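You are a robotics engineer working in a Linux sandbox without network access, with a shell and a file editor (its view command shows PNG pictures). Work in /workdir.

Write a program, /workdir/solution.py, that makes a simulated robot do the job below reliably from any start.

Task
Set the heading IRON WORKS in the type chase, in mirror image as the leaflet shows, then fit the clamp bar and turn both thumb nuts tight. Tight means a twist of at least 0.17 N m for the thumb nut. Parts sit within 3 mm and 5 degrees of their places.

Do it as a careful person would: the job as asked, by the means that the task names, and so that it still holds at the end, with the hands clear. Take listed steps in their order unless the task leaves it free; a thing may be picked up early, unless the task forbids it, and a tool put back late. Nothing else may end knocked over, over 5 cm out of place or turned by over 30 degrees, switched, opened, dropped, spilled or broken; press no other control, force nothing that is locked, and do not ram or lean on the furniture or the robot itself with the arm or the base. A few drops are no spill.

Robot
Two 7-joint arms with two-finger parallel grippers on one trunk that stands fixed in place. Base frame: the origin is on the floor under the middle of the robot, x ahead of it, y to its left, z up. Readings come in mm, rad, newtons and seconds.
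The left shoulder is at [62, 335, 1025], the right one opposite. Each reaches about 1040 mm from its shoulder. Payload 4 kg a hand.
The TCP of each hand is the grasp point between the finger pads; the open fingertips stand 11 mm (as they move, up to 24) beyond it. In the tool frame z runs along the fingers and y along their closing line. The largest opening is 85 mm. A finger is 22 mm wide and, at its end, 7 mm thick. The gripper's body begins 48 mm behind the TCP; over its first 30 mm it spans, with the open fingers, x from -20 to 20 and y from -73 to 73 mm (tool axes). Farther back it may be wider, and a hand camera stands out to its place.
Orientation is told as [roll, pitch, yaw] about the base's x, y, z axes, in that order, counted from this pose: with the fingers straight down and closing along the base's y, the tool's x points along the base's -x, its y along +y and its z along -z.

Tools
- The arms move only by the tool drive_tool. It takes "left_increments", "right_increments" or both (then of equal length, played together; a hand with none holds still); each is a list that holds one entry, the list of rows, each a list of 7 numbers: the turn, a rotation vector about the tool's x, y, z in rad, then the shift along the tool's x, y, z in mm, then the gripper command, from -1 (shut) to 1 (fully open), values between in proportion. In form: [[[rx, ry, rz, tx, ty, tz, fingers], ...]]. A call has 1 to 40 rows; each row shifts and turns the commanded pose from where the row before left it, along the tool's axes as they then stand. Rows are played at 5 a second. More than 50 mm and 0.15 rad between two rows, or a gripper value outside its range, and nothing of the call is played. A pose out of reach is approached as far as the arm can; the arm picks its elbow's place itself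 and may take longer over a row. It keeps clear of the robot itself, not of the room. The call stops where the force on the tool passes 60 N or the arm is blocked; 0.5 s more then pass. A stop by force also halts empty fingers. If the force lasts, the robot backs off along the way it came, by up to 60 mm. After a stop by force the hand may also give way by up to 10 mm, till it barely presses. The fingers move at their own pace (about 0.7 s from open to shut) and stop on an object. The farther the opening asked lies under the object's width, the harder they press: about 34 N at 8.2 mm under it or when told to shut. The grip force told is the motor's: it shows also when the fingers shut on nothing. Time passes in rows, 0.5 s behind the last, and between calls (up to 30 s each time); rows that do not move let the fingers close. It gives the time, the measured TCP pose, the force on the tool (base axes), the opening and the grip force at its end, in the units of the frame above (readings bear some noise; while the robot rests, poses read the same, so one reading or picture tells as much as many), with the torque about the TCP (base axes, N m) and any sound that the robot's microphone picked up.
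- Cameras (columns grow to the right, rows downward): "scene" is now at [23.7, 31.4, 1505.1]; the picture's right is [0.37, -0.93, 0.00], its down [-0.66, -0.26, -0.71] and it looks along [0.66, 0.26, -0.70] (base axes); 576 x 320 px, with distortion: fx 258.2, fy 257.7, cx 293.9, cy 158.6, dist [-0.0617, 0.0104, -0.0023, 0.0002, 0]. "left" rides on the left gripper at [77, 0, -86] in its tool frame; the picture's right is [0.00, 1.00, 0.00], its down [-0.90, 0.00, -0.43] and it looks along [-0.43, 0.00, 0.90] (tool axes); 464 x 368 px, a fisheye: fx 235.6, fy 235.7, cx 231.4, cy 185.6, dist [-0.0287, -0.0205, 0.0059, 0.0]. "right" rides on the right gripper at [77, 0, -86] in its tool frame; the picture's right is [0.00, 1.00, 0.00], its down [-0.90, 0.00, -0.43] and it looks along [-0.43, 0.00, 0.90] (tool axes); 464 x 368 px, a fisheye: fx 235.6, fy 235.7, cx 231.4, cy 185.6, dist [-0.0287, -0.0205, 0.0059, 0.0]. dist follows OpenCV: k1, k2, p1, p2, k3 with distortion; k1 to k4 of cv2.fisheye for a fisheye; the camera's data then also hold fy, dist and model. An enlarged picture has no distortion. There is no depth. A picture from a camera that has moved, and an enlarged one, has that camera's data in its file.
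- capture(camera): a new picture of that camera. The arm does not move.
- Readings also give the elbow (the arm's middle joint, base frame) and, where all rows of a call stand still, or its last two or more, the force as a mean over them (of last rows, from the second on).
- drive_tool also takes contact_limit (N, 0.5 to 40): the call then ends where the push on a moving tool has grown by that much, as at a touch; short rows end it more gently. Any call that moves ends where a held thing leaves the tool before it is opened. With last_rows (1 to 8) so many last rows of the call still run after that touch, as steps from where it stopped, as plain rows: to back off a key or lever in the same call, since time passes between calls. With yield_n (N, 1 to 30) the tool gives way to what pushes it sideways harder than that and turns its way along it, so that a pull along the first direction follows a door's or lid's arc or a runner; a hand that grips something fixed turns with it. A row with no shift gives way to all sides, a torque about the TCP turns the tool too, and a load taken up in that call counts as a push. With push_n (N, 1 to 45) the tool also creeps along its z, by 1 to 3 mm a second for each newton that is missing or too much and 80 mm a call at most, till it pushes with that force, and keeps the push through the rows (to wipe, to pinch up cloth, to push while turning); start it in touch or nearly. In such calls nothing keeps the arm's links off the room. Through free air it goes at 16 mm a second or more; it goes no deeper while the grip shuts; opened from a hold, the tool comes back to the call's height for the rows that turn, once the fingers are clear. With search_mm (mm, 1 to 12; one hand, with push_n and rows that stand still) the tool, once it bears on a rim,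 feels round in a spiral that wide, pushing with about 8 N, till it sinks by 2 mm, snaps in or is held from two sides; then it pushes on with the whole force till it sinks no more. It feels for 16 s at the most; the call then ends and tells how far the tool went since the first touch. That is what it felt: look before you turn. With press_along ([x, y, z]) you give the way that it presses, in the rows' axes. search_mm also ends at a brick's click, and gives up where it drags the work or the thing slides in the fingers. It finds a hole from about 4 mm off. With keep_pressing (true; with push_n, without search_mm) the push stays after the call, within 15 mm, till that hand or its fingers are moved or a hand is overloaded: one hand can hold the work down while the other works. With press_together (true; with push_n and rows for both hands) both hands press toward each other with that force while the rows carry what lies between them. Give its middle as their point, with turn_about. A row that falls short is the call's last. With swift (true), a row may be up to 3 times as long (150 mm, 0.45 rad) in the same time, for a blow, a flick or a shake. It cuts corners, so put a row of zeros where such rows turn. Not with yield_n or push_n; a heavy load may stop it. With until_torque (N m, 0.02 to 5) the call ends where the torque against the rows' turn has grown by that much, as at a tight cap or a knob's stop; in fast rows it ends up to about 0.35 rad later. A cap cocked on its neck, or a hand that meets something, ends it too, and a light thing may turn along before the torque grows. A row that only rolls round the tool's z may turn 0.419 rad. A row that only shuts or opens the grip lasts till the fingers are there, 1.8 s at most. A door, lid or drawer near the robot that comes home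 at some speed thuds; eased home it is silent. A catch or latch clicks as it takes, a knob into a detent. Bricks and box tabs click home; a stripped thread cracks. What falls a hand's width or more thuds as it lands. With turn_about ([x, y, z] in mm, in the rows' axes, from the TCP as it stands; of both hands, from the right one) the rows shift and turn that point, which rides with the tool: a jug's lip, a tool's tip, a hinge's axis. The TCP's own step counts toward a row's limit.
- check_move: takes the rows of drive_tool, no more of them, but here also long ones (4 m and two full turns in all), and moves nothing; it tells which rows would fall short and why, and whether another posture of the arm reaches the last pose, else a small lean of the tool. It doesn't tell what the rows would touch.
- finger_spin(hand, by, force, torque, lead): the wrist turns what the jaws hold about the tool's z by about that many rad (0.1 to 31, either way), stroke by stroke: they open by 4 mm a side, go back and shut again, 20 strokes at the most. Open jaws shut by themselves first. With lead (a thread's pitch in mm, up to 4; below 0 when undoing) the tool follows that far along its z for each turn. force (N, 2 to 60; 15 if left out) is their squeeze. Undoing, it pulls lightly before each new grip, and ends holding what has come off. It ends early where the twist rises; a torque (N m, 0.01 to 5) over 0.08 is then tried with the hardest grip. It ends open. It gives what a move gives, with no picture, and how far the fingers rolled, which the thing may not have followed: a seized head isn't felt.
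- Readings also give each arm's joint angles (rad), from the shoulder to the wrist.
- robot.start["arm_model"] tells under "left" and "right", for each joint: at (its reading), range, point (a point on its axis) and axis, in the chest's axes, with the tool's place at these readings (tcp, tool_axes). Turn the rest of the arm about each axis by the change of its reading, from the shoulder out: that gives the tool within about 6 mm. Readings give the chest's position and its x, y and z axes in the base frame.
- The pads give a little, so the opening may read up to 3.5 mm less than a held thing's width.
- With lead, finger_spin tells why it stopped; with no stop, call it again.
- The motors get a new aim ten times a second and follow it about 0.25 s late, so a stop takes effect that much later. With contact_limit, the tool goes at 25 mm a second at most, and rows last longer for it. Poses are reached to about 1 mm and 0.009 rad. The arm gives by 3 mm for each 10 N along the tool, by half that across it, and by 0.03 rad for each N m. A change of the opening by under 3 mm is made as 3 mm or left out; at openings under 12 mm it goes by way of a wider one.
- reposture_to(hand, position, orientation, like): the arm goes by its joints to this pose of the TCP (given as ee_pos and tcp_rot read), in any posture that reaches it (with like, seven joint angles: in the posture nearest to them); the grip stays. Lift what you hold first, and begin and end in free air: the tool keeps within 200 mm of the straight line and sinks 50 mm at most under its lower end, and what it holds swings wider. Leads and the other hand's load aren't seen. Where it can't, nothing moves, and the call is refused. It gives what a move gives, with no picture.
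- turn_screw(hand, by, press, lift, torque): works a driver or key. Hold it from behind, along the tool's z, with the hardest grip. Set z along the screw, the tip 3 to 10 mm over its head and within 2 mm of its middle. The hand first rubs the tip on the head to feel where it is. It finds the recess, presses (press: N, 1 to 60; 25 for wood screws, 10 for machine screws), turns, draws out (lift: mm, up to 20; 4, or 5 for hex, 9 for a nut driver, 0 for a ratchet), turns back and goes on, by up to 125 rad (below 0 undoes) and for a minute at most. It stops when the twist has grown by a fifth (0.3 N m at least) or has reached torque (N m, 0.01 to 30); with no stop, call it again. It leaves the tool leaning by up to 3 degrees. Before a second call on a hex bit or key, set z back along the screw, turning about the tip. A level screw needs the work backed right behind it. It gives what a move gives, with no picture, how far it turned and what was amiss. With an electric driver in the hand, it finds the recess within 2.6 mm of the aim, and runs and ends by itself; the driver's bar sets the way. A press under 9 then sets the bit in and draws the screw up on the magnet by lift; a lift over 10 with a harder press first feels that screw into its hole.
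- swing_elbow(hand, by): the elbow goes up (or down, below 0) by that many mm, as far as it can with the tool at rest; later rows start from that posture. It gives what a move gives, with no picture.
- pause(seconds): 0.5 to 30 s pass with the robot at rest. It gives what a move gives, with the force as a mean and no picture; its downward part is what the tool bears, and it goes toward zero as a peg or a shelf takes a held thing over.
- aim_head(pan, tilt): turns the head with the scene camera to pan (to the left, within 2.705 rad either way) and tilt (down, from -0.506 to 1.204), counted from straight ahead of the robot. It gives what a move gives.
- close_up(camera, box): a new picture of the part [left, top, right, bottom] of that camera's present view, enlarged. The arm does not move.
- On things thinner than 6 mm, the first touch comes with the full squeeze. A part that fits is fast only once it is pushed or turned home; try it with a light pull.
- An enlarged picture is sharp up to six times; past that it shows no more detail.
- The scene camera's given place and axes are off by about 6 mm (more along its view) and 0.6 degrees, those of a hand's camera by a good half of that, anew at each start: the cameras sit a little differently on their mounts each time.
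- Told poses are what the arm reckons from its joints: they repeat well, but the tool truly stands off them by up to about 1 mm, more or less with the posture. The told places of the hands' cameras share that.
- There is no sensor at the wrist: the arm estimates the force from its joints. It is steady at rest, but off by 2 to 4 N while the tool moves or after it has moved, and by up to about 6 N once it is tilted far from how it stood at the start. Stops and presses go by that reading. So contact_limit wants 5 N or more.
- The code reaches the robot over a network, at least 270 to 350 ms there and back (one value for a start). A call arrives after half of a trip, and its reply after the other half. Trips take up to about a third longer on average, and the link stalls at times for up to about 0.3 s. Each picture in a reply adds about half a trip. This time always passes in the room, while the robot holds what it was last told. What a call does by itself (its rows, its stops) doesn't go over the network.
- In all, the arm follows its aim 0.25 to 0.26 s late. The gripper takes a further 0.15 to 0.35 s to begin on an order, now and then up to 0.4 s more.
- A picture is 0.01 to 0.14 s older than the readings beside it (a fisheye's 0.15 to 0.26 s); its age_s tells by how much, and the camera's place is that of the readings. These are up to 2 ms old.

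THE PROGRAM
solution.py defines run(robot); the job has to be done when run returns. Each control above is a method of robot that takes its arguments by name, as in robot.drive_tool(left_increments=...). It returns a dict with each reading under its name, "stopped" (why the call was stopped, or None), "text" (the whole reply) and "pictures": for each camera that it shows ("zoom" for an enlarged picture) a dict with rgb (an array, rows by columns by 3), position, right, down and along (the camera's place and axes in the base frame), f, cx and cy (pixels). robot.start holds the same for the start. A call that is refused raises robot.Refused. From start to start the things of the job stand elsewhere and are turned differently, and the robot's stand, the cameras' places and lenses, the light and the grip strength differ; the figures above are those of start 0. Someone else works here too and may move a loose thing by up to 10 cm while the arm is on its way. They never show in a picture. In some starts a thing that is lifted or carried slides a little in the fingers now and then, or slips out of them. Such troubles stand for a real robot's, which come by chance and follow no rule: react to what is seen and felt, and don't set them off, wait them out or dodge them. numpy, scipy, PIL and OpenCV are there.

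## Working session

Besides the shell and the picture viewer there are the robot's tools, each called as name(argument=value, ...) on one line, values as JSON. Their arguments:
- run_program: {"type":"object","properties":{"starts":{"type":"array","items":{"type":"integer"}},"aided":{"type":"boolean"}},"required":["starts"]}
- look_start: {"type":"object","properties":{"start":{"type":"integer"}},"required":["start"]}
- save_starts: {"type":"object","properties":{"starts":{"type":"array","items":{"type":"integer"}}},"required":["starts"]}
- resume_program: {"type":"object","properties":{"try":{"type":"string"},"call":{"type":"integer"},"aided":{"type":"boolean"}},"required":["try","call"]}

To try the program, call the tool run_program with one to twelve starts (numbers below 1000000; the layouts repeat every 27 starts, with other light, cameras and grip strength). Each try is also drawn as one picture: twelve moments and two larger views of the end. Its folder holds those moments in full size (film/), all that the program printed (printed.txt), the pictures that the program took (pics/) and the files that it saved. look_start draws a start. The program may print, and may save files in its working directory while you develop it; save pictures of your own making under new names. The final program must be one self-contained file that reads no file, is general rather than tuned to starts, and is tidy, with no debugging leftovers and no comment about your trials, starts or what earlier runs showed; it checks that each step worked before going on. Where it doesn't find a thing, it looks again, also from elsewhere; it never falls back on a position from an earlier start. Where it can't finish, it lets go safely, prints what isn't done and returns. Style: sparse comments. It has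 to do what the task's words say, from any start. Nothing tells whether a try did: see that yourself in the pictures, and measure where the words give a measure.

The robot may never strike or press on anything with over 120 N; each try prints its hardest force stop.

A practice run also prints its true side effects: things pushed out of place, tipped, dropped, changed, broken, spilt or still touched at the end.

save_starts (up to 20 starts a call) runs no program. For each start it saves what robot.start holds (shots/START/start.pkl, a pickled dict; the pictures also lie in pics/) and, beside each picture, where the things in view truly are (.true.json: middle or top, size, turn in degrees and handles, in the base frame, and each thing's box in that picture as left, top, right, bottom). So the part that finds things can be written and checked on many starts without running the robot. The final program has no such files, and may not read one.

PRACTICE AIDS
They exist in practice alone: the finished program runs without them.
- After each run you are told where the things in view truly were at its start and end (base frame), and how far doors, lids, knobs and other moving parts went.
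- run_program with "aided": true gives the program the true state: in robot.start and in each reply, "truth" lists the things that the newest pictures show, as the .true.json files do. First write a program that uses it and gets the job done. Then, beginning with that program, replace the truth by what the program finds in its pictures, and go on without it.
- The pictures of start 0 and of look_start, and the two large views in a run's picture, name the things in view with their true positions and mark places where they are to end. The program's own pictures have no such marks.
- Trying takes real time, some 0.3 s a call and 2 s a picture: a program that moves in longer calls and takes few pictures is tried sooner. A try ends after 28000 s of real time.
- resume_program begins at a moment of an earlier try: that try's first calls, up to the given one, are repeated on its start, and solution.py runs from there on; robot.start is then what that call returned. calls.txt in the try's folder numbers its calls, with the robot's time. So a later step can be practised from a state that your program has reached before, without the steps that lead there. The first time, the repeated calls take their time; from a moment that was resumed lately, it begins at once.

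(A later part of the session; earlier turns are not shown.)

```bash
cd /workdir && cat src/d_job.py
```

```text
# ---------------------------------------------------------------- the job

WORKSPACE = [np.array([690.0, y, 740.0]) for y in (620, 420, 220, 20, -180)]
CARRY, HOVER = 37.0, 60.0
SMALL_SORTS = ("letter", "spacer", "nut", "bar")
TORQUE = 0.3


class Step:
    def __init__(self, kind, place, name):
        self.kind, self.place, self.name = kind, place, name


def leaflet_steps():
    steps = []
    for number, (y, line) in enumerate(LINES, 1):
        x = WALL
        for kind in line:
            width = SHAPES[kind].size[0]
            steps.append(Step(kind, flat(x - width / 2, y, FLOOR), f"{kind} in line {number}"))
            x -= width
    steps.append(Step("bar", flat(STUD_X - HOLE_X, 0, FLOOR), "clamp bar"))
    return steps + [Step("nut", flat(STUD_X, s * STUD_Y, FLOOR + 10), f"thumb nut {n}") for n, s in ((1, 1), (2, -1))]


class Grasp:
    """A way to hold a part. grip is the hand's pose in the part's frame."""

    def __init__(self, arm, grip, width, spare=12.0):
        self.arm, self.grip, self.width, self.spare = arm, grip, width, spare


def pinch(width, x=0.0, y=0.0, z=0.0, yaw=0.0, lean=0.0):
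    """The hand's pose with the fingertips at a point, leaning about their closing line."""
    return flat(x, y, z, yaw) @ frame(turn=(0, lean, 0)) @ flat(z=fingertip(width))


class Job:
    def __init__(self, robot):
        self.robot = robot
        self.left, self.right = Arm(robot, "left"), Arm(robot, "right")
        self.steps, self.done = leaflet_steps(), []
        self.loose, self.held, self.grasp = [], None, None
        self.chase = self.table = self.active = None
        self.level = WORKSPACE[0][2]

    def run(self):
        self.survey()
        for step in self.steps:
            self.attempt(step)
            self.done.append(step)

    def attempt(self, step):
        for _ in range(10):
            try:
                return self.fit(step)
            except Trouble as trouble:
                print(f"{step.name}: {trouble}")
                self.recover()
        raise Trouble(f"gave up on the {step.name}")

    # ------------------------------------------------------------ getting about

    def use(self, arm):
        if self.active is not arm:
            self.park(self.right if arm is self.left else self.left)
            self.active = arm
            if arm is self.right and not arm.lens.any():
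                arm.fingers(OPEN)
                calibrate(arm, [self.look_at_pads(arm)])

    def rise(self, arm):
        low = apply(arm.aim, hand_points(round(arm.opening)))[:, 2].min()
        if low < self.level + CARRY + 5:
            arm.move(arm.drawn_in(raised(arm.aim, self.level + CARRY + 10 - low)), settle=0)

    def park(self, arm):
        self.rise(arm)
        point = arm.shoulder + [330, 0.5 * arm.shoulder[1], 35]
        arm.move(arm.drawn_in(raised(arm.aim, np.clip(point[2] - arm.aim[2, 3], 0, 100))),
                 flat(*point, arm.bearing(point) + PI))

    def go(self, arm, pose, gap=OPEN):
        self.use(arm)
        self.rise(arm)
        arm.gap = gap
        arm.move(arm.drawn_in(pose))

    def spot(self, pose, height=0.0):
        return np.array([*pose[:2, 3], self.level + height])

    # ------------------------------------------------------------ looking

    def look_at_pads(self, arm):
        half = arm.opening / 2 + 14
        return arm.look(apply(arm.pose, corners(((-11, -half, -32), (11, half, 32)))))

    def sweep(self, twist=0.0, shift=(0, 0, 0)):
        views = []
        for point in WORKSPACE:
            point = np.array([*point[:2], self.level]) + shift
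            self.go(self.left, self.left.viewpoint(point, 400, twist, 0.44))
            views.append(self.left.look_round(point, 0.53))
        return views

    def survey(self):
        for twist, shift in ((0.0, (0, 0, 0)), (0.7, (-50, 60, 0)), (-0.7, (30, -60, 0))):
            views = self.sweep(twist, shift)
            self.level = table_level(views, WORKSPACE)
            found = [chase for view in views for chase in find(view, "chase", self.aim_of(view), 250, spread=UNKNOWN_HEIGHT)]
            if found and self.learn_camera(max(found, key=lambda part: part.score).pose):
                self.table = Table(views, flat(*WORKSPACE[2][:2], self.level), self.chase)
                for view in views:
                    self.note(view, self.aim_of(view), 270)
                return
        raise Trouble("the chase was not found")

    def aim_of(self, view):
        eye, along = view.camera[:3, 3], view.camera[:3, 2]
        return flat(*(eye + along * (self.level - eye[2]) / along[2]))

    def learn_camera(self, chase):
        arm, pads, views = self.left, [], []
        for twist, distance, gap in ((2.0, 230, OPEN), (0.0, 290, 40), (-2.0, 230, OPEN)):
            self.go(arm, arm.viewpoint(apply(chase, (0, 0, 15)), distance, twist), gap)
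            views.append(arm.look(apply(chase, 1.15 * corners(bounds("chase")))))
            if twist >= 0:
                pads.append(self.look_at_pads(arm))
        self.chase, quality = calibrate(arm, pads, views, flat(*chase[:3, 3], yaw_of(chase)))
        self.level = self.chase[2, 3]
        return quality > 0.55

    def fitted(self, but=None):
        return [(self.chase @ step.place, bounds(step.kind)) for step in self.done if step is not but]

    def chase_boxes(self):
        return [(self.chase, box) for box in SHAPES["chase"].solids]

    def note(self, view, around, radius):
        """Updates the loose parts from a picture, and returns those seen in it."""
        cover = [(self.chase, SHAPES["chase"].box)] + self.fitted()
        seen = distinct([part for sort in SMALL_SORTS for part in find(view, sort, around, radius, cover, self.table)
                         if part.score > 0.6])
        for part in seen:
            part.pose = flat(*part.pose[:2, 3], self.level, yaw_of(part.pose))
        self.loose = distinct(self.loose + seen)
        return seen

    def track_chase(self, view, cover=()):
        """Updates the chase's pose from a picture; tells whether it is still about where it was."""
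        pose, quality = refine([view], "chase", self.chase, cover=self.fitted() + list(cover))
        if quality > 0.5:
            self.chase = flat(*pose[:2, 3], self.level, yaw_of(pose))
        return quality > 0.5

    def find_chase(self):
        arm = self.left
        for twist in (0.0, 1.2, -1.2):
            point = self.spot(self.chase)
            self.go(arm, arm.viewpoint(point, 380, twist, 0.44))
            view = arm.look_round(point, 0.55)
            for part in find(view, "chase", flat(*point), 170):
                self.chase = part.pose
                if self.track_chase(view):
                    return self.note(view, flat(*point), 250)
        raise Trouble("the chase is not to be seen")

    def seek(self, kind, near=None):
        """Looks for a part round where it was, then all over the table."""
        arm = self.left
        for twist in () if near is None else (0.0, 1.3, -1.3):
            point = self.spot(near)
            self.go(arm, arm.viewpoint(point, 300, twist, 0.44))
            if any(part.kind == kind for part in self.note(arm.look_round(point, 0.52), flat(*point), 190)):
                return
        for twist, shift in ((0.6, (-40, 70, 0)), (-0.6, (40, -70, 0))):
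            for view in self.sweep(twist, shift):
                self.note(view, self.aim_of(view), 270)
            if any(part.kind == kind for part in self.loose):
                return
        raise Trouble(f"no {kind} is to be seen")

    def recheck(self, part, grasp):
        """Looks at a part from just above its grasp; tells whether it is still there."""
        arm = grasp.arm
        self.go(arm, raised(part.pose @ grasp.grip, HOVER), grasp.width + grasp.spare)
        view = arm.look_round(self.spot(part.pose, 10), 0.5)
        self.loose.remove(part)
        for other in self.note(view, part.pose, 65):
            if other.kind == part.kind and apart(other.pose, part.pose) < 20 and other in self.loose:
                turn = wrap(yaw_of(other.pose) - yaw_of(part.pose), part.shape.period)
                part.pose, part.score = flat(*other.pose[:3, 3], yaw_of(part.pose) + turn), other.score
                self.loose[self.loose.index(other)] = part
                return True
        return False

    # ------------------------------------------------------------ planning

    def obstacles(self, but=None):
        return ([(part.pose, bounds(part.kind)) for part in self.loose if part is not but]
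                + self.chase_boxes() + self.fitted())

    def clearance(self, hand, opening, obstacles):
        points = apply(hand, hand_points(round(opening)))
        return min([self.table.room_at(points).min(), 3 * (points[:, 2].min() - self.level)]
                   + [box_distance(apply(inv(pose), points), box).min() for pose, box in obstacles
                      if apart(pose, hand) < 220])

    def reaches(self, arm, hand, lift):
        return min(arm.slack(hand), arm.slack(raised(hand, lift)))

    def fitting_grips(self, step, chase):
        """The grips with which the left hand can put a part in its place, and the width that they span."""
        place = chase @ step.place
        if step.kind == "nut":
            width, grips = 24, [pinch(24, z=2.5, yaw=self.left.bearing(place[:3, 3]) + PI - yaw_of(place))]
        elif step.kind == "bar":
            width, grips = 46, [pinch(46, 0, 6, 5.5, yaw) for yaw in (PI / 2, -PI / 2)]
        else:
            half = SHAPES[step.kind].size[0] / 2
            back = max(0.0, 12.5 - half) if step.place[0, 3] + half < WALL - 1 else 0.0
            width, grips = 30, [pinch(30, -back, 0, 11.7, yaw) for yaw in (0, PI)]
        return width, [grip for grip in grips if self.reaches(self.left, place @ grip, CARRY - FLOOR) > 0]

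    def best_grasp(self, part, options, obstacles):
        """Of (cost, arm, grip, width), the grasps that are in reach and have room, best first."""
        rated = []
        for cost, arm, grip, width in options:
            hand = part.pose @ grip
            slack = self.reaches(arm, hand, CARRY)
            for spare in (12.0, 7.0) if slack > 0 else ():
                room = self.clearance(hand, width + spare, obstacles)
                if room > 2:
                    rated.append((cost - min(room, 6) - 0.4 * spare - min(slack, 30) / 15, Grasp(arm, grip, width, spare)))
        return [grasp for _, grasp in sorted(rated, key=lambda pair: pair[0])]

    def direct_grasp(self, part, step, obstacles):
        """A grasp that serves both for picking the part and for fitting it."""
        arm = self.left
        width, grips = self.fitting_grips(step, self.chase)
        options = []
        for grip, turn in itertools.product(grips, np.arange(0, 2 * PI - 0.01, part.shape.period)):
            swing = arm.twist(part.pose @ flat(yaw=turn) @ grip) - arm.twist(self.chase @ step.place @ grip)
            options.append((0.5 * abs(swing), arm, flat(yaw=turn) @ grip, width))
        return next(iter(self.best_grasp(part, options, obstacles)), None)

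    def shifting_grasps(self, part):
        """Grasps for moving a part on the table, with either hand and leaning if need be."""
        size = part.shape.size
        turns = dict(nut=np.arange(0, 2 * PI, PI / 8), bar=(PI / 2, -PI / 2)).get(part.kind, np.arange(4) * PI / 2)
        offsets = (-30, 0, 30) if part.kind == "bar" else (0,)
        for rolls in ((0.0,), (0.1, -0.1)):
            options = []
            for arm, turn, lean, roll, offset in itertools.product(
                    (self.left, self.right), turns, np.arange(-6, 7) / 10, rolls, offsets):
                width = size[1] if abs(np.cos(turn)) > 0.5 else size[0]
                z = max(size[2] - 13, 2.5 + 11 * abs(np.sin(lean)) + width * abs(roll) / 2)
                grip = frame(turn=(0, 0, turn)) @ frame(turn=(roll, 0, 0)) @ pinch(
                    width, offset - 8 * lean * (size[2] < 15), 0, z, 0, lean)
                options.append((12 * abs(lean) + abs(offset) / 15 + 2 * (arm is not self.active), arm, grip, width))
            yield from self.best_grasp(part, options, self.obstacles(part))[:12]

    def free_place(self, part, grasp, step=None, keep_off=()):
        """A bare place on the table where this grasp can leave the part, ready for its step."""
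        obstacles = self.obstacles(part) + list(keep_off)
        radius = norm(part.shape.size[:2]) / 2
        grid = np.mgrid[-400:401:15, -500:501:15, 0:1].reshape(3, -1).T + self.spot(self.chase)
        room = np.min([box_distance(apply(inv(pose), grid), box) for pose, box in obstacles], axis=0) - radius
        distance = norm(grid[:, :2] - self.left.shoulder[:2], axis=1)
        good = (room > 12) & (self.table.margin(grid) > radius + 25) & (distance < STRETCH - 30)
        cost = norm(grid - part.pose[:3, 3], axis=1) + 0.5 * norm(grid - self.chase[:3, 3], axis=1) - 8 * np.minimum(room, 35)
        turns = sorted(np.arange(-5, 7) * PI / 6, key=abs)
        for point, turn in itertools.product(grid[good][np.argsort(cost[good])][:150], turns):
            there = Part(part.kind, flat(*point, yaw_of(part.pose) + turn))
            hand = there.pose @ grasp.grip
            if (self.reaches(grasp.arm, hand, CARRY) > 5 and self.clearance(hand, grasp.width + 8, obstacles) > 5
                    and (step is None or self.direct_grasp(there, step, obstacles))):
                return there.pose

    # ------------------------------------------------------------ handling

    def pick(self, part, grasp):
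        arm, hand = grasp.arm, part.pose @ grasp.grip
        arm.gap = grasp.width + grasp.spare
        arm.move(raised(hand, 26), settle=1)
        if arm.drive(hand, contact_limit=8):
            raise Trouble("the fingers met something on the way down")
        arm.fingers(grasp.width - 10)
        if abs(arm.opening - grasp.width) > 2.5:
            arm.fingers(grasp.width + grasp.spare)
            raise Trouble("the fingers did not close on it")
        miss = inv(hand) @ arm.pose
        grasp.grip = grasp.grip @ frame(miss[:3, 3] * [1, 0, 1], rotation_vector(miss) * EY)
        self.loose.remove(part)
        self.held, self.grasp = part, grasp

    def check_hold(self):
        arm = self.grasp.arm
        self.held.pose = arm.pose @ inv(self.grasp.grip)
        if arm.opening < self.grasp.width - 4:
            lost, self.held = self.held, None
            self.loose.append(Part(lost.kind, flat(*self.spot(lost.pose), yaw_of(lost.pose)), 0.0))
            arm.fingers(self.grasp.width + 4)
            raise Trouble("it slipped out of the fingers")

    def bear(self, *poses, **options):
        """Takes the held part through these poses of its own; returns why the arm stopped short, or None."""
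        stopped = self.grasp.arm.drive(*[pose @ self.grasp.grip for pose in poses], **options)
        self.check_hold()
        return stopped

    def carry(self, pose):
        """Takes the held part to above a pose, low over everything on the table."""
        arm = self.grasp.arm
        here = arm.aim @ inv(self.grasp.grip)
        ends = [raised(end, self.level + CARRY - end[2, 3]) for end in (here, pose)]
        if self.bear(*ends, step=28.0) or not arm.arrived():
            raise Trouble("the arm did not get there with it")

    def release(self, spare=4.0):
        self.grasp.arm.fingers(self.grasp.width + spare)
        part, self.held = self.held, None
        return part

    def put_down(self, pose):
        self.carry(pose)
        self.bear(raised(pose, 14), settle=0)
        self.bear(raised(pose, -0.5), contact_limit=6)
        part = self.release(8.0)
        part.pose = pose
        self.loose.append(part)
        self.rise(self.grasp.arm)

    def shift(self, part, step=None, keep_off=()):
        """Moves a part to a free place on the table."""
        looked = None
        for _ in range(3):
            plans = ((grasp, self.free_place(part, grasp, step, keep_off)) for grasp in self.shifting_grasps(part))
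            grasp, pose = next((plan for plan in plans if plan[1] is not None), (None, None))
            if grasp is None:
                raise Trouble("there is no way to move it")
            if grasp.arm is looked:
                self.pick(part, grasp)
                return self.put_down(pose)
            if not self.recheck(part, grasp):
                return self.seek(part.kind, part.pose)
            looked = grasp.arm

    def take(self, step):
        """Gets a part for this step into the left hand, held as the step needs it."""
        checked = None
        for _ in range(10):
            parts = sorted((p for p in self.loose if p.kind == step.kind), key=lambda p: (p is not checked, -p.score))
            if not parts:
                self.seek(step.kind)
                continue
            plans = ((part, self.direct_grasp(part, step, self.obstacles(part))) for part in parts)
            part, grasp = next((plan for plan in plans if plan[1]), (parts[0], None))
            if grasp is None:
                checked = self.shift(part, step)
            elif part is checked:
                self.pick(part, grasp)
                turn = round(yaw_of(grasp.grip @ inv(self.fitting_grips(step, self.chase)[1][0])) / part.shape.period)
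                grasp.grip = flat(yaw=-turn * part.shape.period) @ grasp.grip if part.shape.period < 2 * PI else grasp.grip
                return
            elif self.recheck(part, grasp):
                checked = part
            else:
                self.seek(step.kind, part.pose)
        raise Trouble("it could not be picked up")

    def recover(self):
        if self.held:
            pose = self.free_place(self.held, self.grasp)
            if pose is None:
                raise Trouble("there is no room to put it down")
            try:
                self.put_down(pose)
            except Trouble as trouble:
                print(trouble)
        self.rise(self.active)

    # ------------------------------------------------------------ bringing the chase within reach

    def chase_in_reach(self, chase, margin=0.0):
        away = chase[:3, 3] - self.left.shoulder
        chase = shifted(chase, margin * away * [1, 1, 0] / norm(away[:2]))
        return all(self.fitting_grips(step, chase)[1] for step in self.steps[len(self.done):])

    def draw_chase_near(self):
        arm = self.left
        toward = arm.bearing(self.chase[:3, 3]) + PI
        needed = {step.kind for step in self.steps}
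        plans = []
        for angle in toward + np.arange(-4, 5) / 5:
            ways = (d * np.array([np.cos(angle), np.sin(angle), 0]) for d in range(10, 200, 4))
            way = next((w for w in ways if self.chase_in_reach(shifted(self.chase, w), 6)), None)
            if way is not None:
                swept = [(shifted(self.chase, t * way), SHAPES["chase"].box) for t in (0.3, 0.65, 1)]
                blockers = [part for part in self.loose if any(
                    box_distance(apply(inv(pose), part.pose[:3, 3]), box) < norm(part.shape.size[:2]) / 2 + 8
                    for pose, box in swept)]
                cost = norm(way) + sum(4 if part.kind in needed else 500 for part in blockers)
                plans.append((cost, way, swept, blockers))
        if not plans:
            raise Trouble("the chase cannot be brought within reach")
        _, way, swept, blockers = min(plans, key=lambda plan: plan[0])
        if blockers:
            return self.shift(blockers[0], keep_off=swept)
        chase = Part("chase", self.chase)
        options = [(abs(x) / 20 + abs(y) / 15 + 10 * abs(lean), arm, pinch(width, x, y, FLOOR + 2 + 11 * abs(lean), yaw, lean), width)
                   for y, width in ((0, 14.5), (46.3, 17.4), (-46.3, 17.4)) for x in range(-25, 70, 15)
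                   for yaw in (0, PI) for lean in (0, 0.2, -0.2, 0.4, -0.4)]
        obstacles = [(part.pose, bounds(part.kind)) for part in self.loose] + self.fitted()
        grasps = [grasp for grasp in self.best_grasp(chase, options, obstacles)
                  if arm.slack(shifted(self.chase @ grasp.grip, way)) > 0
                  and self.clearance(shifted(self.chase @ grasp.grip, way), grasp.width + 8, obstacles) > 1]
        if not grasps:
            raise Trouble("the chase cannot be gripped")
        self.drag_chase(grasps[0], way)

    def drag_chase(self, grasp, way):
        arm = grasp.arm
        self.go(arm, raised(self.chase @ grasp.grip, HOVER), grasp.width + 10)
        if not self.track_chase(arm.look_round(self.spot(self.chase), 0.6)):
            return self.find_chase()
        hand = self.chase @ grasp.grip
        arm.move(raised(hand, 22), settle=1)
        if arm.drive(hand, contact_limit=8):
            raise Trouble("the fingers met something over the chase")
        arm.fingers(0)
        if abs(arm.opening - grasp.width) < 3:
            arm.drive(shifted(hand, way * (1 + 2 / norm(way))), shifted(hand, way), step=6.0)
            self.chase = shifted(self.chase, arm.pose[:3, 3] - hand[:3, 3])
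        arm.fingers(grasp.width + 8)
        self.go(arm, raised(arm.aim, HOVER + 20), grasp.width + 8)
        if not self.track_chase(arm.look_round(self.spot(self.chase), 0.6)):
            self.find_chase()

    # ------------------------------------------------------------ fitting

    def fit(self, step):
        for _ in range(12):
            if self.chase_in_reach(self.chase):
                break
            self.draw_chase_near()
        self.take(step)
        self.carry(self.chase @ step.place)
        self.line_up(step)
        dict(bar=self.fit_bar, nut=self.fit_nut).get(step.kind, self.fit_block)(step)

    def line_up(self, step):
        """Checks the held part and the chase under it."""
        arm, part = self.left, self.held
        close = arm.look(apply(part.pose, corners(np.add(bounds(part.kind), [[-6], [6]]))))
        self.inspect_hold(close)
        view = arm.look_round(apply(arm.pose, (-15, 0, -60)), 0.62)
        if not self.track_chase(view, [(part.pose, bounds(part.kind))]):
            self.recover()
            self.find_chase()
            raise Trouble("the chase was not where it had been")

    def inspect_hold(self, view):
        pass

    def measure(self, step, view):
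        """A fitted part's pose in the frame of its place, and how well the picture bears that out."""
        place = self.chase @ step.place
        self.track_chase(view, [(place, bounds(step.kind))])
        place = self.chase @ step.place
        pose, quality = refine([view], step.kind, place, (3, 1, 0.1, 0.1, 0.1, 3), self.fitted(step) + self.chase_boxes())
        return inv(place) @ pose, quality

    def fit_block(self, step):
        arm = self.left

        def at(x, z):
            return self.chase @ flat(x, 0, z) @ step.place

        self.bear(at(-3, 24), settle=1)
        arm.arrived()
        self.bear(at(-3, 13), contact_limit=8, settle=0)
        self.bear(at(-3, 0.2), contact_limit=12)
        if self.held.pose[2, 3] > at(0, 3)[2, 3]:
            raise Trouble("it did not go into the channel")
        self.push_home(step, 3)
        self.release()
        arm.move(raised(arm.aim, 35))
        off, quality = self.measure(step, arm.look_round(at(0, 15)[:3, 3], 0.5))
        self.report(step, off, quality)

    def push_home(self, step, gap):
        arm = self.left
        arm.drive(shifted(arm.aim, (gap + 4) * self.chase[:3, 0]), contact_limit=6, step=1.0)

    def report(self, step, off, quality):
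        pass

    def fit_bar(self, step):
        arm = self.left

        def at(z):
            return self.chase @ flat(-0.3, 0, z) @ step.place

        self.bear(at(23), settle=1)
        arm.arrived()
        self.bear(at(14.3), contact_limit=8)
        if self.held.pose[2, 3] > at(17.5)[2, 3]:
            raise Trouble("it did not go over the studs")
        self.release(6.0)
        arm.move(raised(arm.aim, 35))
        off, quality = self.measure(step, arm.look_round(at(10)[:3, 3], 0.55))
        self.report(step, off, quality)

    def fit_nut(self, step):
        arm = self.left

        def at(z):
            return self.chase @ flat(z=z) @ step.place

        self.bear(at(13), settle=1)
        arm.arrived()
        self.bear(at(5), contact_limit=6, step=2.0)
        part, self.held = self.held, None
        for _ in range(8):
            stopped = arm.read(self.robot.finger_spin(hand="left", by=25, force=20, torque=TORQUE, lead=PITCH))
            arm.aim, arm.gap = arm.pose, arm.opening
            if stopped:
                break
        arm.move(raised(arm.aim, 35))
        off, quality = self.measure(step, arm.look_round(at(10)[:3, 3], 0.55))
        self.report(step, off, quality)


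def run(robot):
    job = Job(robot)
    try:
        job.run()
    except Trouble as trouble:
        print("Stopped:", trouble)
    job.park(job.left)
```

```bash
cd /workdir && ls runs/ && ls runs/012_start12 && cat runs/012_start12/trace.txt | cut -c1-170 | head -250
```

```text
002_start1
004_start1
005_start3
006_start3
007_start9
008_start18
009_start0
009_start12
009_start15
009_start16
010_start21
011_start3
012_start12
012_start16
012_start3
calls.txt
film
film.png
log.pkl
pics
printed.txt
solution.py
trace.txt
1 park<use<go r t 5.3 [391.9, -502.1, 1060.1] F [2.5, 0.5, -0.4] op 85.1 q7 0.0 
2 go<sweep<survey l t 11.2 [661.8, 607.0, 1028.8] F [-2.2, -1.2, -1.6] op 85.1 q7 0.1 
3 pic 0 sweep<survey
4 go<sweep<survey l t 14.4 [659.9, 415.2, 1029.0] F [-2.7, -0.3, -1.4] op 85.1 q7 0.1 
5 pic 1 sweep<survey
6 go<sweep<survey l t 17.4 [660.2, 223.9, 1028.9] F [-2.8, 0.5, -0.5] op 85.1 q7 0.0 
7 pic 2 sweep<survey
8 go<sweep<survey l t 20.5 [662.0, 33.2, 1029.0] F [-1.9, 1.1, -1.7] op 85.1 q7 -0.0 
9 pic 3 sweep<survey
10 go<sweep<survey l t 23.6 [659.8, -155.2, 1027.5] F [-2.1, 0.9, -0.1] op 85.1 q7 -0.0 
11 pic 4 sweep<survey
12 go<learn_camera<survey l t 31.9 [720.7, 258.0, 884.2] F [-0.4, -0.1, -1.2] op 85.1 q7 -1.8 
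13 pic 5 learn_camera<survey
14 pic 6 look_at_pads<learn_camera<survey
15 go<learn_camera<survey l t 37.6 [752.3, 233.6, 942.9] F [-1.6, -0.9, -1.1] op 40.3 q7 0.0 
16 pic 7 learn_camera<survey
17 pic 8 look_at_pads<learn_camera<survey
18 go<learn_camera<survey l t 43.3 [715.3, 218.2, 884.6] F [-0.3, 0.0, 0.1] op 84.7 q7 1.9 
19 pic 9 learn_camera<survey
SURVEY level 740.6 lens [ 1.54  0.6   7.52  0.12 -0.31 -0.34] [('spacer', 724, 367, 0.92), ('spacer', 633, 24, 0.92), ('S', 734, 641, 0.91), ('E', 689, 560, 0.9), ('W', 6
20 go<drag_chase<draw_chase_near l t 54.4 [730.8, 235.4, 836.5] F [-0.8, -0.2, 0.7] op 24.8 q7 0.2 
21 pic 10 drag_chase<draw_chase_near
22 drag_chase<draw_chase_near l t 56.5 [730.5, 235.5, 798.9] F [-0.5, -0.4, -0.4] op 24.8 q7 0.2 
23 drag_chase<draw_chase_near l t 58.7 [730.3, 235.5, 776.8] F [0.2, 0.3, 1.5] op 24.8 q7 0.2 
24 fingers<drag_chase<draw_chase_near l t 60.3 [730.2, 235.1, 777.1] F [0.2, -1.0, 0.9] op 14.1 q7 0.2 
25 drag_chase<draw_chase_near l t 63.4 [696.2, 246.9, 777.5] F [11.2, -5.6, -1.3] op 14.1 q7 0.2 
26 fingers<drag_chase<draw_chase_near l t 65.2 [696.2, 247.0, 777.5] F [1.7, -1.5, -1.6] op 22.9 q7 0.2 
27 rise<go<drag_chase l t 66.4 [691.1, 249.8, 810.8] F [-0.4, -1.1, -1.2] op 22.9 q7 0.2 
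28 go<drag_chase<draw_chase_near l t 68.1 [691.1, 248.9, 856.7] F [-0.2, -1.4, -0.5] op 22.9 q7 0.2 
29 pic 11 drag_chase<draw_chase_near
30 go<recheck<take l t 71.0 [725.2, 366.6, 836.4] F [-0.4, -1.2, 0.3] op 42.2 q7 0.1 
31 pic 12 recheck<take
32 pick<take l t 73.7 [725.2, 366.7, 802.0] F [-0.5, -0.4, 0.3] op 42.2 q7 0.1 
33 pick<take l t 76.0 [725.2, 366.5, 776.5] F [0.4, -0.6, 0.0] op 42.2 q7 0.1 
34 fingers<pick<take l t 77.5 [725.2, 366.5, 776.5] F [0.6, -0.6, 0.1] op 30.0 q7 0.1 
35 carry l t 80.2 [770.0, 242.4, 814.6] F [0.6, -0.9, -1.5] op 30.0 q7 0.3 
36 pic 13 line_up
37 pic 14 line_up
38 fit_block l t 82.6 [769.0, 243.3, 810.9] F [0.3, -0.5, 1.1] op 30.0 q7 0.3 
39 fit_block l t 84.0 [768.1, 243.1, 799.6] F [-0.4, -0.1, 0.5] op 30.0 q7 0.3 
40 fit_block l t 85.9 [768.5, 243.4, 787.3] F [-1.0, -0.3, 0.8] op 30.0 q7 0.3 
41 push_home<fit_block l t 88.6 [773.9, 241.7, 786.7] F [-3.4, -0.1, 0.2] op 30.0 q7 0.3 
42 fingers<release<fit_block l t 89.9 [775.1, 240.7, 787.6] F [-0.3, -1.0, -0.6] op 34.0 q7 0.3 
43 fit_block l t 91.4 [774.6, 241.0, 822.5] F [-1.1, -0.6, 0.5] op 34.0 q7 0.3 
44 pic 15 fit_block
REPORT spacer in line 1 [ 1.93  0.18 -0.03] 0.7 q 0.86
45 go<recheck<take l t 95.1 [544.4, 368.5, 836.4] F [0.0, 0.9, -0.5] op 42.2 q7 0.4 
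46 pic 16 recheck<take
47 pick<take l t 97.2 [544.4, 368.3, 801.8] F [0.2, -0.8, 0.8] op 42.2 q7 0.4 
48 pick<take l t 99.5 [543.8, 368.2, 775.1] F [0.2, -0.4, 1.4] op 42.2 q7 0.4 
49 fingers<pick<take l t 101.2 [543.9, 368.2, 775.3] F [0.2, -0.3, 1.4] op 30.0 q7 0.4 
50 carry l t 104.7 [750.8, 249.9, 812.3] F [-0.8, -0.9, 0.5] op 30.0 q7 0.3 
51 pic 17 line_up
52 pic 18 line_up
53 fit_block l t 107.2 [749.1, 251.0, 809.4] F [0.5, -0.9, 0.0] op 30.0 q7 0.3 
54 fit_block l t 108.5 [749.0, 250.7, 798.2] F [-0.3, 0.2, 0.5] op 30.0 q7 0.3 
55 fit_block l t 110.4 [748.6, 250.9, 785.7] F [-0.2, 0.1, 1.0] op 30.0 q7 0.3 
56 push_home<fit_block l t 113.1 [753.5, 249.1, 785.6] F [-1.8, 0.4, 0.4] op 30.0 q7 0.3 stopped in row 9 (left hand): the force on the tool changed by as much
57 fingers<release<fit_block l t 114.7 [753.5, 249.1, 785.7] F [-1.1, 0.1, 0.0] op 33.7 q7 0.3 
58 fit_block l t 116.2 [753.5, 249.2, 821.2] F [0.9, 0.0, 1.3] op 34.0 q7 0.3 
59 pic 19 fit_block
REPORT I in line 1 [ 1.07 -0.1  -0.01] -0.4 q 0.79
60 go<recheck<take l t 121.9 [703.2, 79.7, 837.2] F [-1.1, -0.4, 0.0] op 42.2 q7 2.3 
61 pic 20 recheck<take
62 pick<take l t 124.1 [701.8, 80.2, 802.7] F [-0.4, -1.7, 0.4] op 41.4 q7 2.3 
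63 pick<take l t 126.4 [702.3, 80.1, 776.2] F [-0.2, -0.2, 1.7] op 41.4 q7 2.3 
64 fingers<pick<take l t 128.1 [702.4, 80.2, 776.5] F [-0.7, -0.2, 1.1] op 30.0 q7 2.3 
65 carry l t 133.4 [739.5, 254.9, 813.2] F [-0.5, -0.1, 0.5] op 30.0 q7 0.3 
66 pic 21 line_up
67 pic 22 line_up
68 fit_block l t 136.2 [737.4, 256.1, 810.1] F [-0.3, 0.0, 0.1] op 30.0 q7 0.3 
69 fit_block l t 137.6 [736.6, 255.9, 799.6] F [-1.2, 0.3, 0.6] op 30.0 q7 0.3 
70 fit_block l t 139.4 [736.5, 255.8, 786.4] F [-1.5, -0.3, 1.2] op 30.0 q7 0.3 
71 push_home<fit_block l t 142.1 [741.3, 254.0, 786.5] F [-6.2, 0.8, 2.1] op 30.0 q7 0.3 
72 fingers<release<fit_block l t 144.3 [741.1, 254.1, 786.5] F [-1.6, -0.5, 0.1] op 34.0 q7 0.3 
73 fit_block l t 145.8 [743.8, 253.3, 821.7] F [-0.4, -0.9, -0.4] op 34.0 q7 0.3 
74 pic 23 fit_block
REPORT R in line 1 [ 1.69  0.02 -0.01] -2.0 q 0.61
75 go<recheck<take l t 149.6 [513.5, 229.8, 836.8] F [1.1, -0.3, -0.7] op 42.2 q7 -0.9 
76 pic 24 recheck<take
77 go<seek<take l t 154.2 [483.4, 237.9, 930.5] F [-2.2, -0.2, -0.8] op 85.1 q7 0.1 
78 pic 25 seek<take
79 go<recheck<take l t 159.1 [512.5, 229.7, 835.7] F [-0.9, -0.4, 0.8] op 42.2 q7 -0.9 
80 pic 26 recheck<take
81 pick<take l t 161.2 [511.9, 230.0, 801.8] F [-0.2, 0.0, 0.6] op 42.2 q7 -0.8 
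82 pick<take l t 163.6 [512.0, 229.9, 776.0] F [-0.9, -1.0, -0.7] op 42.2 q7 -0.7 
83 fingers<pick<take l t 165.2 [512.1, 229.9, 776.0] F [-1.0, -1.0, -0.7] op 30.0 q7 -0.7 
84 carry l t 168.6 [717.6, 262.6, 812.8] F [-0.3, -1.9, -1.3] op 30.0 q7 0.3 
85 pic 27 line_up
86 pic 28 line_up
87 fit_block l t 171.1 [715.5, 263.7, 810.5] F [0.4, -1.5, -1.0] op 30.0 q7 0.3 
88 fit_block l t 172.4 [715.7, 263.5, 798.8] F [-0.1, 0.2, 0.7] op 30.0 q7 0.3 
89 fit_block l t 174.2 [715.5, 263.7, 785.8] F [0.5, 0.5, -0.4] op 30.0 q7 0.3 
90 push_home<fit_block l t 176.7 [719.4, 262.2, 785.9] F [-2.4, 0.4, -1.0] op 30.0 q7 0.3 stopped in row 8 (left hand): the force on the tool changed by as much
91 fingers<release<fit_block l t 178.5 [719.4, 262.2, 785.9] F [-1.1, -0.1, -1.5] op 34.0 q7 0.3 
92 fit_block l t 179.9 [720.7, 262.3, 821.3] F [0.0, -0.3, -0.8] op 34.0 q7 0.3 
93 pic 29 fit_block
REPORT O in line 1 [ 1.47  0.09 -0.03] -0.3 q 0.7
94 go<recheck<take l t 182.9 [708.4, 422.2, 836.1] F [-0.5, 0.2, -0.4] op 42.2 q7 -0.1 
95 pic 30 recheck<take
96 pick<take l t 185.3 [707.7, 422.2, 802.0] F [0.4, -0.5, 0.3] op 42.2 q7 -0.1 
97 pick<take l t 187.6 [708.1, 422.2, 776.3] F [0.8, 0.8, 0.5] op 42.2 q7 -0.1 
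98 fingers<pick<take l t 189.3 [708.1, 422.3, 776.5] F [0.8, 0.7, 0.5] op 30.0 q7 -0.1 
99 carry l t 192.1 [693.5, 272.0, 813.0] F [-0.5, -0.1, -2.1] op 30.0 q7 0.3 
100 pic 31 line_up
101 pic 32 line_up
102 fit_block l t 194.6 [691.6, 273.0, 810.0] F [0.9, -0.1, 1.0] op 30.0 q7 0.3 
103 fit_block l t 196.0 [690.6, 273.1, 799.0] F [1.0, -0.2, 1.4] op 30.0 q7 0.3 
104 fit_block l t 197.8 [691.0, 272.9, 786.3] F [1.6, -0.6, 2.0] op 30.0 q7 0.3 
105 push_home<fit_block l t 200.5 [695.4, 271.5, 786.4] F [-2.0, 0.2, 0.0] op 30.0 q7 0.3 stopped in row 9 (left hand): the force on the tool changed by as much
106 fingers<release<fit_block l t 202.1 [695.5, 271.5, 786.5] F [-0.8, -0.2, -0.2] op 33.7 q7 0.3 
107 fit_block l t 203.6 [696.4, 271.0, 821.5] F [0.8, 0.0, 1.0] op 34.0 q7 0.3 
108 pic 33 fit_block
REPORT N in line 1 [ 0.87 -0.15 -0.01] -0.4 q 0.82
109 go<recheck<take l t 207.1 [632.8, 23.5, 836.4] F [0.7, 0.7, 0.0] op 41.4 q7 -0.4 
110 pic 34 recheck<take
111 pick<take l t 209.4 [632.8, 23.6, 801.8] F [0.6, -0.9, 0.2] op 41.4 q7 -0.4 
112 pick<take l t 211.8 [632.5, 24.3, 775.9] F [-1.3, -0.7, 0.5] op 42.2 q7 -0.4 
113 fingers<pick<take l t 213.3 [632.6, 24.2, 776.3] F [-1.3, -0.6, 0.5] op 30.0 q7 -0.4 
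114 carry l t 217.0 [670.1, 281.9, 813.5] F [-0.2, -1.7, -0.6] op 30.0 q7 0.3 
115 pic 35 line_up
116 pic 36 line_up
117 fit_block l t 219.5 [666.4, 283.1, 810.9] F [1.6, -2.3, -0.9] op 30.0 q7 0.3 
118 fit_block l t 220.8 [666.6, 282.9, 799.1] F [0.9, -0.7, 0.2] op 30.0 q7 0.3 
119 fit_block l t 222.7 [666.9, 282.7, 786.2] F [-0.6, -2.8, 0.8] op 30.0 q7 0.3 
120 push_home<fit_block l t 225.4 [671.4, 281.1, 786.3] F [-5.0, 0.2, 0.3] op 30.0 q7 0.3 
121 fingers<release<fit_block l t 227.6 [671.0, 281.3, 786.3] F [-0.9, -1.2, -1.2] op 34.0 q7 0.3 
122 fit_block l t 229.1 [674.0, 280.2, 821.5] F [1.5, -0.3, -0.6] op 34.0 q7 0.3 
123 pic 37 fit_block
REPORT spacer in line 1 [ 1.12  0.02 -0.01] 1.6 q 0.84
124 park<use<go l t 233.9 [393.7, 501.7, 1060.6] F [1.3, -2.2, 0.2] op 34.0 q7 0.1 
125 fingers<use<go r t 235.1 [392.1, -502.2, 1059.9] F [1.3, -0.1, 0.6] op 85.1 q7 0.0 
126 pic 38 look_at_pads<use<go
127 go<recheck<shift r t 239.8 [618.7, -137.2, 830.4] F [1.0, 0.8, -0.9] op 42.5 q7 -0.5 
128 pic 39 recheck<shift<take
129 pick<shift<take r t 242.0 [619.4, -139.2, 796.8] F [-0.2, -0.9, -0.5] op 42.5 q7 -0.4 
130 pick<shift<take r t 244.3 [620.2, -138.6, 770.7] F [0.8, -0.3, 0.3] op 42.5 q7 -0.4 
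131 fingers<pick<shift r t 246.0 [619.9, -138.7, 770.7] F [0.3, 0.7, 0.7] op 30.0 q7 -0.4 
132 carry<put_down<shift r t 248.1 [607.6, -86.7, 807.1] F [0.4, -1.5, -1.0] op 30.0 q7 -0.5 
133 put_down<shift<take r t 249.3 [607.9, -86.5, 784.6] F [-0.1, 0.3, 0.1] op 30.0 q7 -0.5 
134 put_down<shift<take r t 251.2 [608.2, -86.3, 770.8] F [-0.5, 0.4, 2.0] op 30.0 q7 -0.5 
135 fingers<release<put_down r t 252.7 [608.1, -86.3, 769.6] F [0.1, -0.2, -0.1] op 38.1 q7 -0.5 
136 rise<put_down<shift r t 254.1 [607.5, -86.8, 810.1] F [1.7, 0.1, -0.4] op 38.1 q7 -0.5 
137 park<use<go r t 258.8 [391.9, -502.7, 1060.0] F [0.4, -0.5, -0.2] op 38.1 q7 0.1 
138 go<recheck<take l t 265.5 [609.2, -87.1, 835.6] F [-0.4, -0.1, -1.3] op 42.2 q7 2.4 
139 pic 40 recheck<take
140 pick<take l t 267.5 [605.9, -85.3, 801.2] F [-0.7, -0.9, -0.6] op 42.2 q7 2.4 
141 pick<take l t 269.8 [605.8, -85.9, 775.4] F [0.3, -0.6, 0.3] op 42.2 q7 2.4 
142 fingers<pick<take l t 271.6 [605.9, -85.9, 775.6] F [0.4, -0.7, 0.3] op 30.0 q7 2.4 
143 carry l t 277.4 [748.2, 202.2, 811.2] F [0.8, -0.8, 0.9] op 30.0 q7 0.2 
144 pic 41 line_up
145 pic 42 line_up
146 fit_block l t 280.0 [746.2, 204.3, 808.7] F [1.2, -2.3, 0.9] op 30.0 q7 0.2 
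147 fit_block l t 281.3 [745.7, 203.0, 797.8] F [0.8, -0.3, 0.8] op 30.0 q7 0.2 
148 fit_block l t 283.1 [746.3, 203.1, 785.5] F [-0.7, 0.0, 1.2] op 30.0 q7 0.2 
149 push_home<fit_block l t 285.7 [749.9, 202.2, 785.8] F [-1.5, 0.5, 0.0] op 30.0 q7 0.2 stopped in row 8 (left hand): the force on the tool changed by as much
150 fingers<release<fit_block l t 287.5 [749.9, 202.2, 785.7] F [-0.5, 0.3, -0.1] op 33.7 q7 0.2 
151 fit_block l t 289.0 [750.1, 201.6, 820.9] F [0.6, 0.0, -1.1] op 34.0 q7 0.2 
152 pic 43 fit_block
REPORT W in line 2 [ 1.17  0.09 -0.04] 0.2 q 0.84
153 park<use<go l t 294.7 [394.1, 501.3, 1062.3] F [-0.6, -0.5, -0.5] op 34.0 q7 0.0 
154 go<recheck<shift r t 298.9 [684.2, -180.2, 832.5] F [0.4, -0.8, -1.8] op 42.2 q7 -1.9 
155 pic 44 recheck<shift<take
156 pick<shift<take r t 300.8 [683.7, -183.8, 797.8] F [0.8, 0.3, 0.1] op 42.2 q7 -1.9 
157 pick<shift<take r t 303.2 [684.1, -183.5, 772.2] F [-0.2, 1.4, -1.3] op 42.2 q7 -1.9 
158 fingers<pick<shift r t 304.9 [684.1, -183.1, 772.2] F [-0.2, 0.8, -0.4] op 30.0 q7 -1.9 
159 carry<put_down<shift r t 307.6 [607.2, -85.3, 810.1] F [0.4, 0.4, 0.5] op 30.0 q7 -2.0 
160 put_down<shift<take r t 308.7 [607.3, -84.9, 787.3] F [-0.8, 0.1, -1.3] op 30.0 q7 -2.0 
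161 put_down<shift<take r t 310.6 [607.2, -85.3, 772.5] F [-0.9, 0.7, 0.3] op 30.0 q7 -2.0 
162 fingers<release<put_down r t 312.2 [607.3, -85.3, 772.7] F [-1.0, 0.6, 0.2] op 38.1 q7 -2.0 
163 rise<put_down<shift r t 313.4 [606.6, -85.3, 811.3] F [1.4, 0.8, 0.1] op 38.1 q7 -2.0 
164 park<use<go r t 318.2 [389.7, -502.5, 1060.2] F [0.0, 0.4, -1.0] op 38.1 q7 0.1 
165 go<recheck<take l t 323.4 [609.3, -87.6, 837.4] F [0.0, 0.0, -0.2] op 42.2 q7 1.1 
166 pic 45 recheck<take
167 pick<take l t 325.6 [607.4, -83.4, 802.5] F [-0.2, -0.2, -0.7] op 41.4 q7 1.0 
168 pick<take l t 327.9 [607.4, -84.3, 776.9] F [-1.3, -0.6, 1.5] op 41.4 q7 1.0 
169 fingers<pick<take l t 329.4 [607.4, -84.3, 777.1] F [-1.3, -0.7, 1.6] op 30.0 q7 1.0 
170 carry l t 333.4 [720.8, 213.6, 813.6] F [0.2, -1.5, -0.7] op 30.0 q7 0.1 
171 pic 46 line_up
172 pic 47 line_up
173 fit_block l t 336.2 [717.7, 215.2, 810.2] F [0.0, -1.5, 0.2] op 30.0 q7 0.1 
174 fit_block l t 337.6 [716.8, 215.0, 798.9] F [0.4, -1.3, 1.0] op 30.0 q7 0.1 
175 fit_block l t 339.4 [717.5, 214.5, 787.1] F [1.4, -0.7, 3.5] op 30.0 q7 0.1 
176 push_home<fit_block l t 341.8 [721.0, 213.6, 786.9] F [-2.0, -1.1, 3.5] op 30.0 q7 0.1 stopped in row 7 (left hand): the force on the tool changed by as much
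177 fingers<release<fit_block l t 343.2 [721.0, 213.7, 785.7] F [-0.5, -2.1, -0.5] op 34.0 q7 0.1 
178 fit_block l t 344.8 [721.7, 212.9, 821.2] F [0.4, -1.5, 1.0] op 34.0 q7 0.1 
179 pic 48 fit_block
REPORT O in line 2 [ 1.27  0.38 -0.03] -0.1 q 0.74
180 go<recheck<shift l t 347.8 [573.0, 196.4, 831.1] F [0.5, -1.3, -0.7] op 42.2 q7 0.2 
181 pic 49 recheck<shift<take
182 pick<shift<take l t 349.9 [572.4, 196.0, 797.2] F [-0.3, 0.3, 0.4] op 42.2 q7 0.2 
183 pick<shift<take l t 352.2 [572.5, 196.1, 770.5] F [-0.2, -0.1, 1.8] op 41.4 q7 0.2 
184 fingers<pick<shift l t 353.7 [572.5, 196.1, 770.6] F [-0.2, -0.2, 1.7] op 30.0 q7 0.2 
185 carry<put_down<shift l t 356.2 [563.5, 182.0, 807.4] F [1.6, -0.7, -0.4] op 30.0 q7 0.6 
186 put_down<shift<take l t 357.3 [564.3, 182.1, 784.7] F [-0.5, -1.7, -0.2] op 30.0 q7 0.6 
187 put_down<shift<take l t 359.2 [563.8, 182.2, 770.5] F [0.1, -0.5, 1.5] op 30.0 q7 0.5 
188 fingers<release<put_down l t 360.7 [563.2, 182.2, 769.9] F [0.7, -0.4, 0.8] op 38.1 q7 0.5 
189 rise<put_down<shift l t 362.0 [563.1, 181.3, 810.0] F [0.8, -0.5, -1.6] op 38.1 q7 0.6 
190 go<recheck<take l t 368.0 [564.5, 181.4, 835.3] F [0.3, -0.3, -0.4] op 41.4 q7 -2.0 
191 pic 50 recheck<take
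192 pick<take l t 370.1 [563.8, 182.2, 801.6] F [-0.1, -0.9, -0.1] op 41.4 q7 -2.0 
193 pick<take l t 372.5 [563.5, 182.3, 776.1] F [0.0, -1.8, 2.1] op 41.4 q7 -1.9 
194 fingers<pick<take l t 374.1 [563.6, 182.2, 776.5] F [-1.1, -1.4, 2.4] op 30.0 q7 -1.9 
195 carry l t 379.2 [695.6, 222.9, 813.0] F [-0.1, -0.3, 0.0] op 30.0 q7 0.1 
196 pic 51 line_up
197 pic 52 line_up
198 fit_block l t 381.8 [693.8, 223.7, 810.4] F [0.8, -1.6, 0.0] op 30.0 q7 0.1 
199 fit_block l t 383.3 [693.1, 223.7, 799.0] F [-0.2, -0.9, 0.8] op 30.0 q7 0.1 
200 fit_block l t 385.0 [693.1, 224.2, 786.5] F [0.2, -0.7, 1.8] op 30.0 q7 0.1 
201 push_home<fit_block l t 387.5 [697.0, 222.4, 786.6] F [-1.0, 1.1, 0.7] op 30.0 q7 0.1 stopped in row 8 (left hand): the force on the tool changed by as much
202 fingers<release<fit_block l t 389.2 [697.1, 222.4, 786.6] F [-0.8, 1.2, 0.1] op 34.0 q7 0.1 
203 fit_block l t 390.6 [697.5, 222.0, 822.4] F [-0.5, 0.3, 0.0] op 34.0 q7 0.1 
204 pic 53 fit_block
REPORT R in line 2 [ 0.94 -0.12 -0.01] -1.7 q 0.61
205 go<recheck<take l t 394.2 [581.8, -4.7, 836.7] F [0.8, 0.2, 1.0] op 42.2 q7 -0.2 
206 pic 54 recheck<take
207 pick<take l t 396.3 [580.6, -4.4, 801.4] F [0.3, -1.0, 0.4] op 42.2 q7 -0.2 
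208 pick<take l t 398.7 [581.0, -4.7, 775.8] F [-0.4, -1.3, 1.5] op 42.2 q7 -0.2 
209 fingers<pick<take l t 400.2 [581.0, -4.7, 776.1] F [-0.4, -1.2, 1.6] op 30.0 q7 -0.2 
210 carry l t 403.9 [676.8, 230.1, 812.4] F [-0.3, -1.4, -0.7] op 30.0 q7 0.1 
211 pic 55 line_up
212 pic 56 line_up
213 fit_block l t 406.5 [673.2, 231.4, 810.5] F [-0.3, -0.8, -0.1] op 30.0 q7 0.1 
214 fit_block l t 407.9 [673.6, 231.3, 798.2] F [1.4, -0.1, 0.6] op 30.0 q7 0.1 
215 fit_block l t 409.7 [673.2, 231.3, 786.0] F [0.4, -0.3, 1.5] op 30.0 q7 0.1 
216 push_home<fit_block l t 412.2 [677.2, 229.8, 786.1] F [-3.2, 0.3, 0.2] op 30.0 q7 0.1 stopped in row 8 (left hand): the force on the tool changed by as much
217 fingers<release<fit_block l t 414.0 [677.2, 229.8, 786.1] F [-1.1, -1.5, 0.2] op 33.7 q7 0.1 
218 fit_block l t 415.5 [677.6, 229.4, 821.7] F [0.7, -0.1, -1.0] op 34.0 q7 0.1 
219 pic 57 fit_block
REPORT K in line 2 [ 0.97 -0.22 -0.01] 0.1 q 0.69
220 go<recheck<shift l t 420.0 [729.5, 641.2, 830.3] F [-1.4, -1.3, -1.0] op 42.2 q7 0.7 
221 pic 58 recheck<shift<take
222 pick<shift<take l t 422.2 [730.0, 642.4, 796.7] F [-1.5, -1.2, 0.4] op 41.4 q7 0.7 
223 pick<shift<take l t 424.6 [730.1, 642.3, 771.1] F [-0.8, 0.0, -0.7] op 42.2 q7 0.7 
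224 fingers<pick<shift l t 426.3 [730.2, 642.3, 770.3] F [-1.6, 0.2, -0.6] op 30.0 q7 0.7 
225 carry<put_down<shift l t 428.4 [679.2, 633.1, 806.9] F [0.3, -0.3, -1.2] op 30.0 q7 0.7 
226 put_down<shift<take l t 429.6 [679.2, 634.0, 783.5] F [-1.1, -0.6, -0.5] op 30.0 q7 0.7 
227 put_down<shift<take l t 431.6 [679.6, 633.9, 770.1] F [-1.0, -0.3, 1.2] op 30.0 q7 0.7 
228 fingers<release<put_down l t 432.9 [679.2, 633.8, 769.4] F [-0.7, -0.2, 0.3] op 38.9 q7 0.7 
229 rise<put_down<shift l t 434.2 [679.2, 633.7, 811.7] F [0.2, -1.8, 0.1] op 38.9 q7 0.7 
230 go<recheck<take l t 435.9 [682.1, 633.5, 836.5] F [0.0, -0.3, -1.1] op 41.4 q7 0.7 
231 pic 59 recheck<take
232 pick<take l t 438.1 [682.1, 633.1, 802.3] F [0.4, -1.4, 1.7] op 41.4 q7 0.6 
233 pick<take l t 440.4 [682.3, 633.0, 776.3] F [1.1, -1.4, 0.7] op 41.4 q7 0.6 
234 fingers<pick<take l t 442.1 [682.4, 633.1, 776.5] F [1.0, -1.5, 0.5] op 30.0 q7 0.6 
235 carry l t 446.8 [652.6, 239.6, 812.8] F [0.8, 1.1, 1.1] op 30.0 q7 0.2 
236 pic 60 line_up
237 pic 61 line_up
238 fit_block l t 449.3 [650.6, 239.5, 809.8] F [0.8, -0.5, 0.9] op 30.0 q7 0.2 
239 fit_block l t 450.6 [650.1, 240.1, 798.1] F [0.6, -1.4, 0.6] op 30.0 q7 0.2 
```

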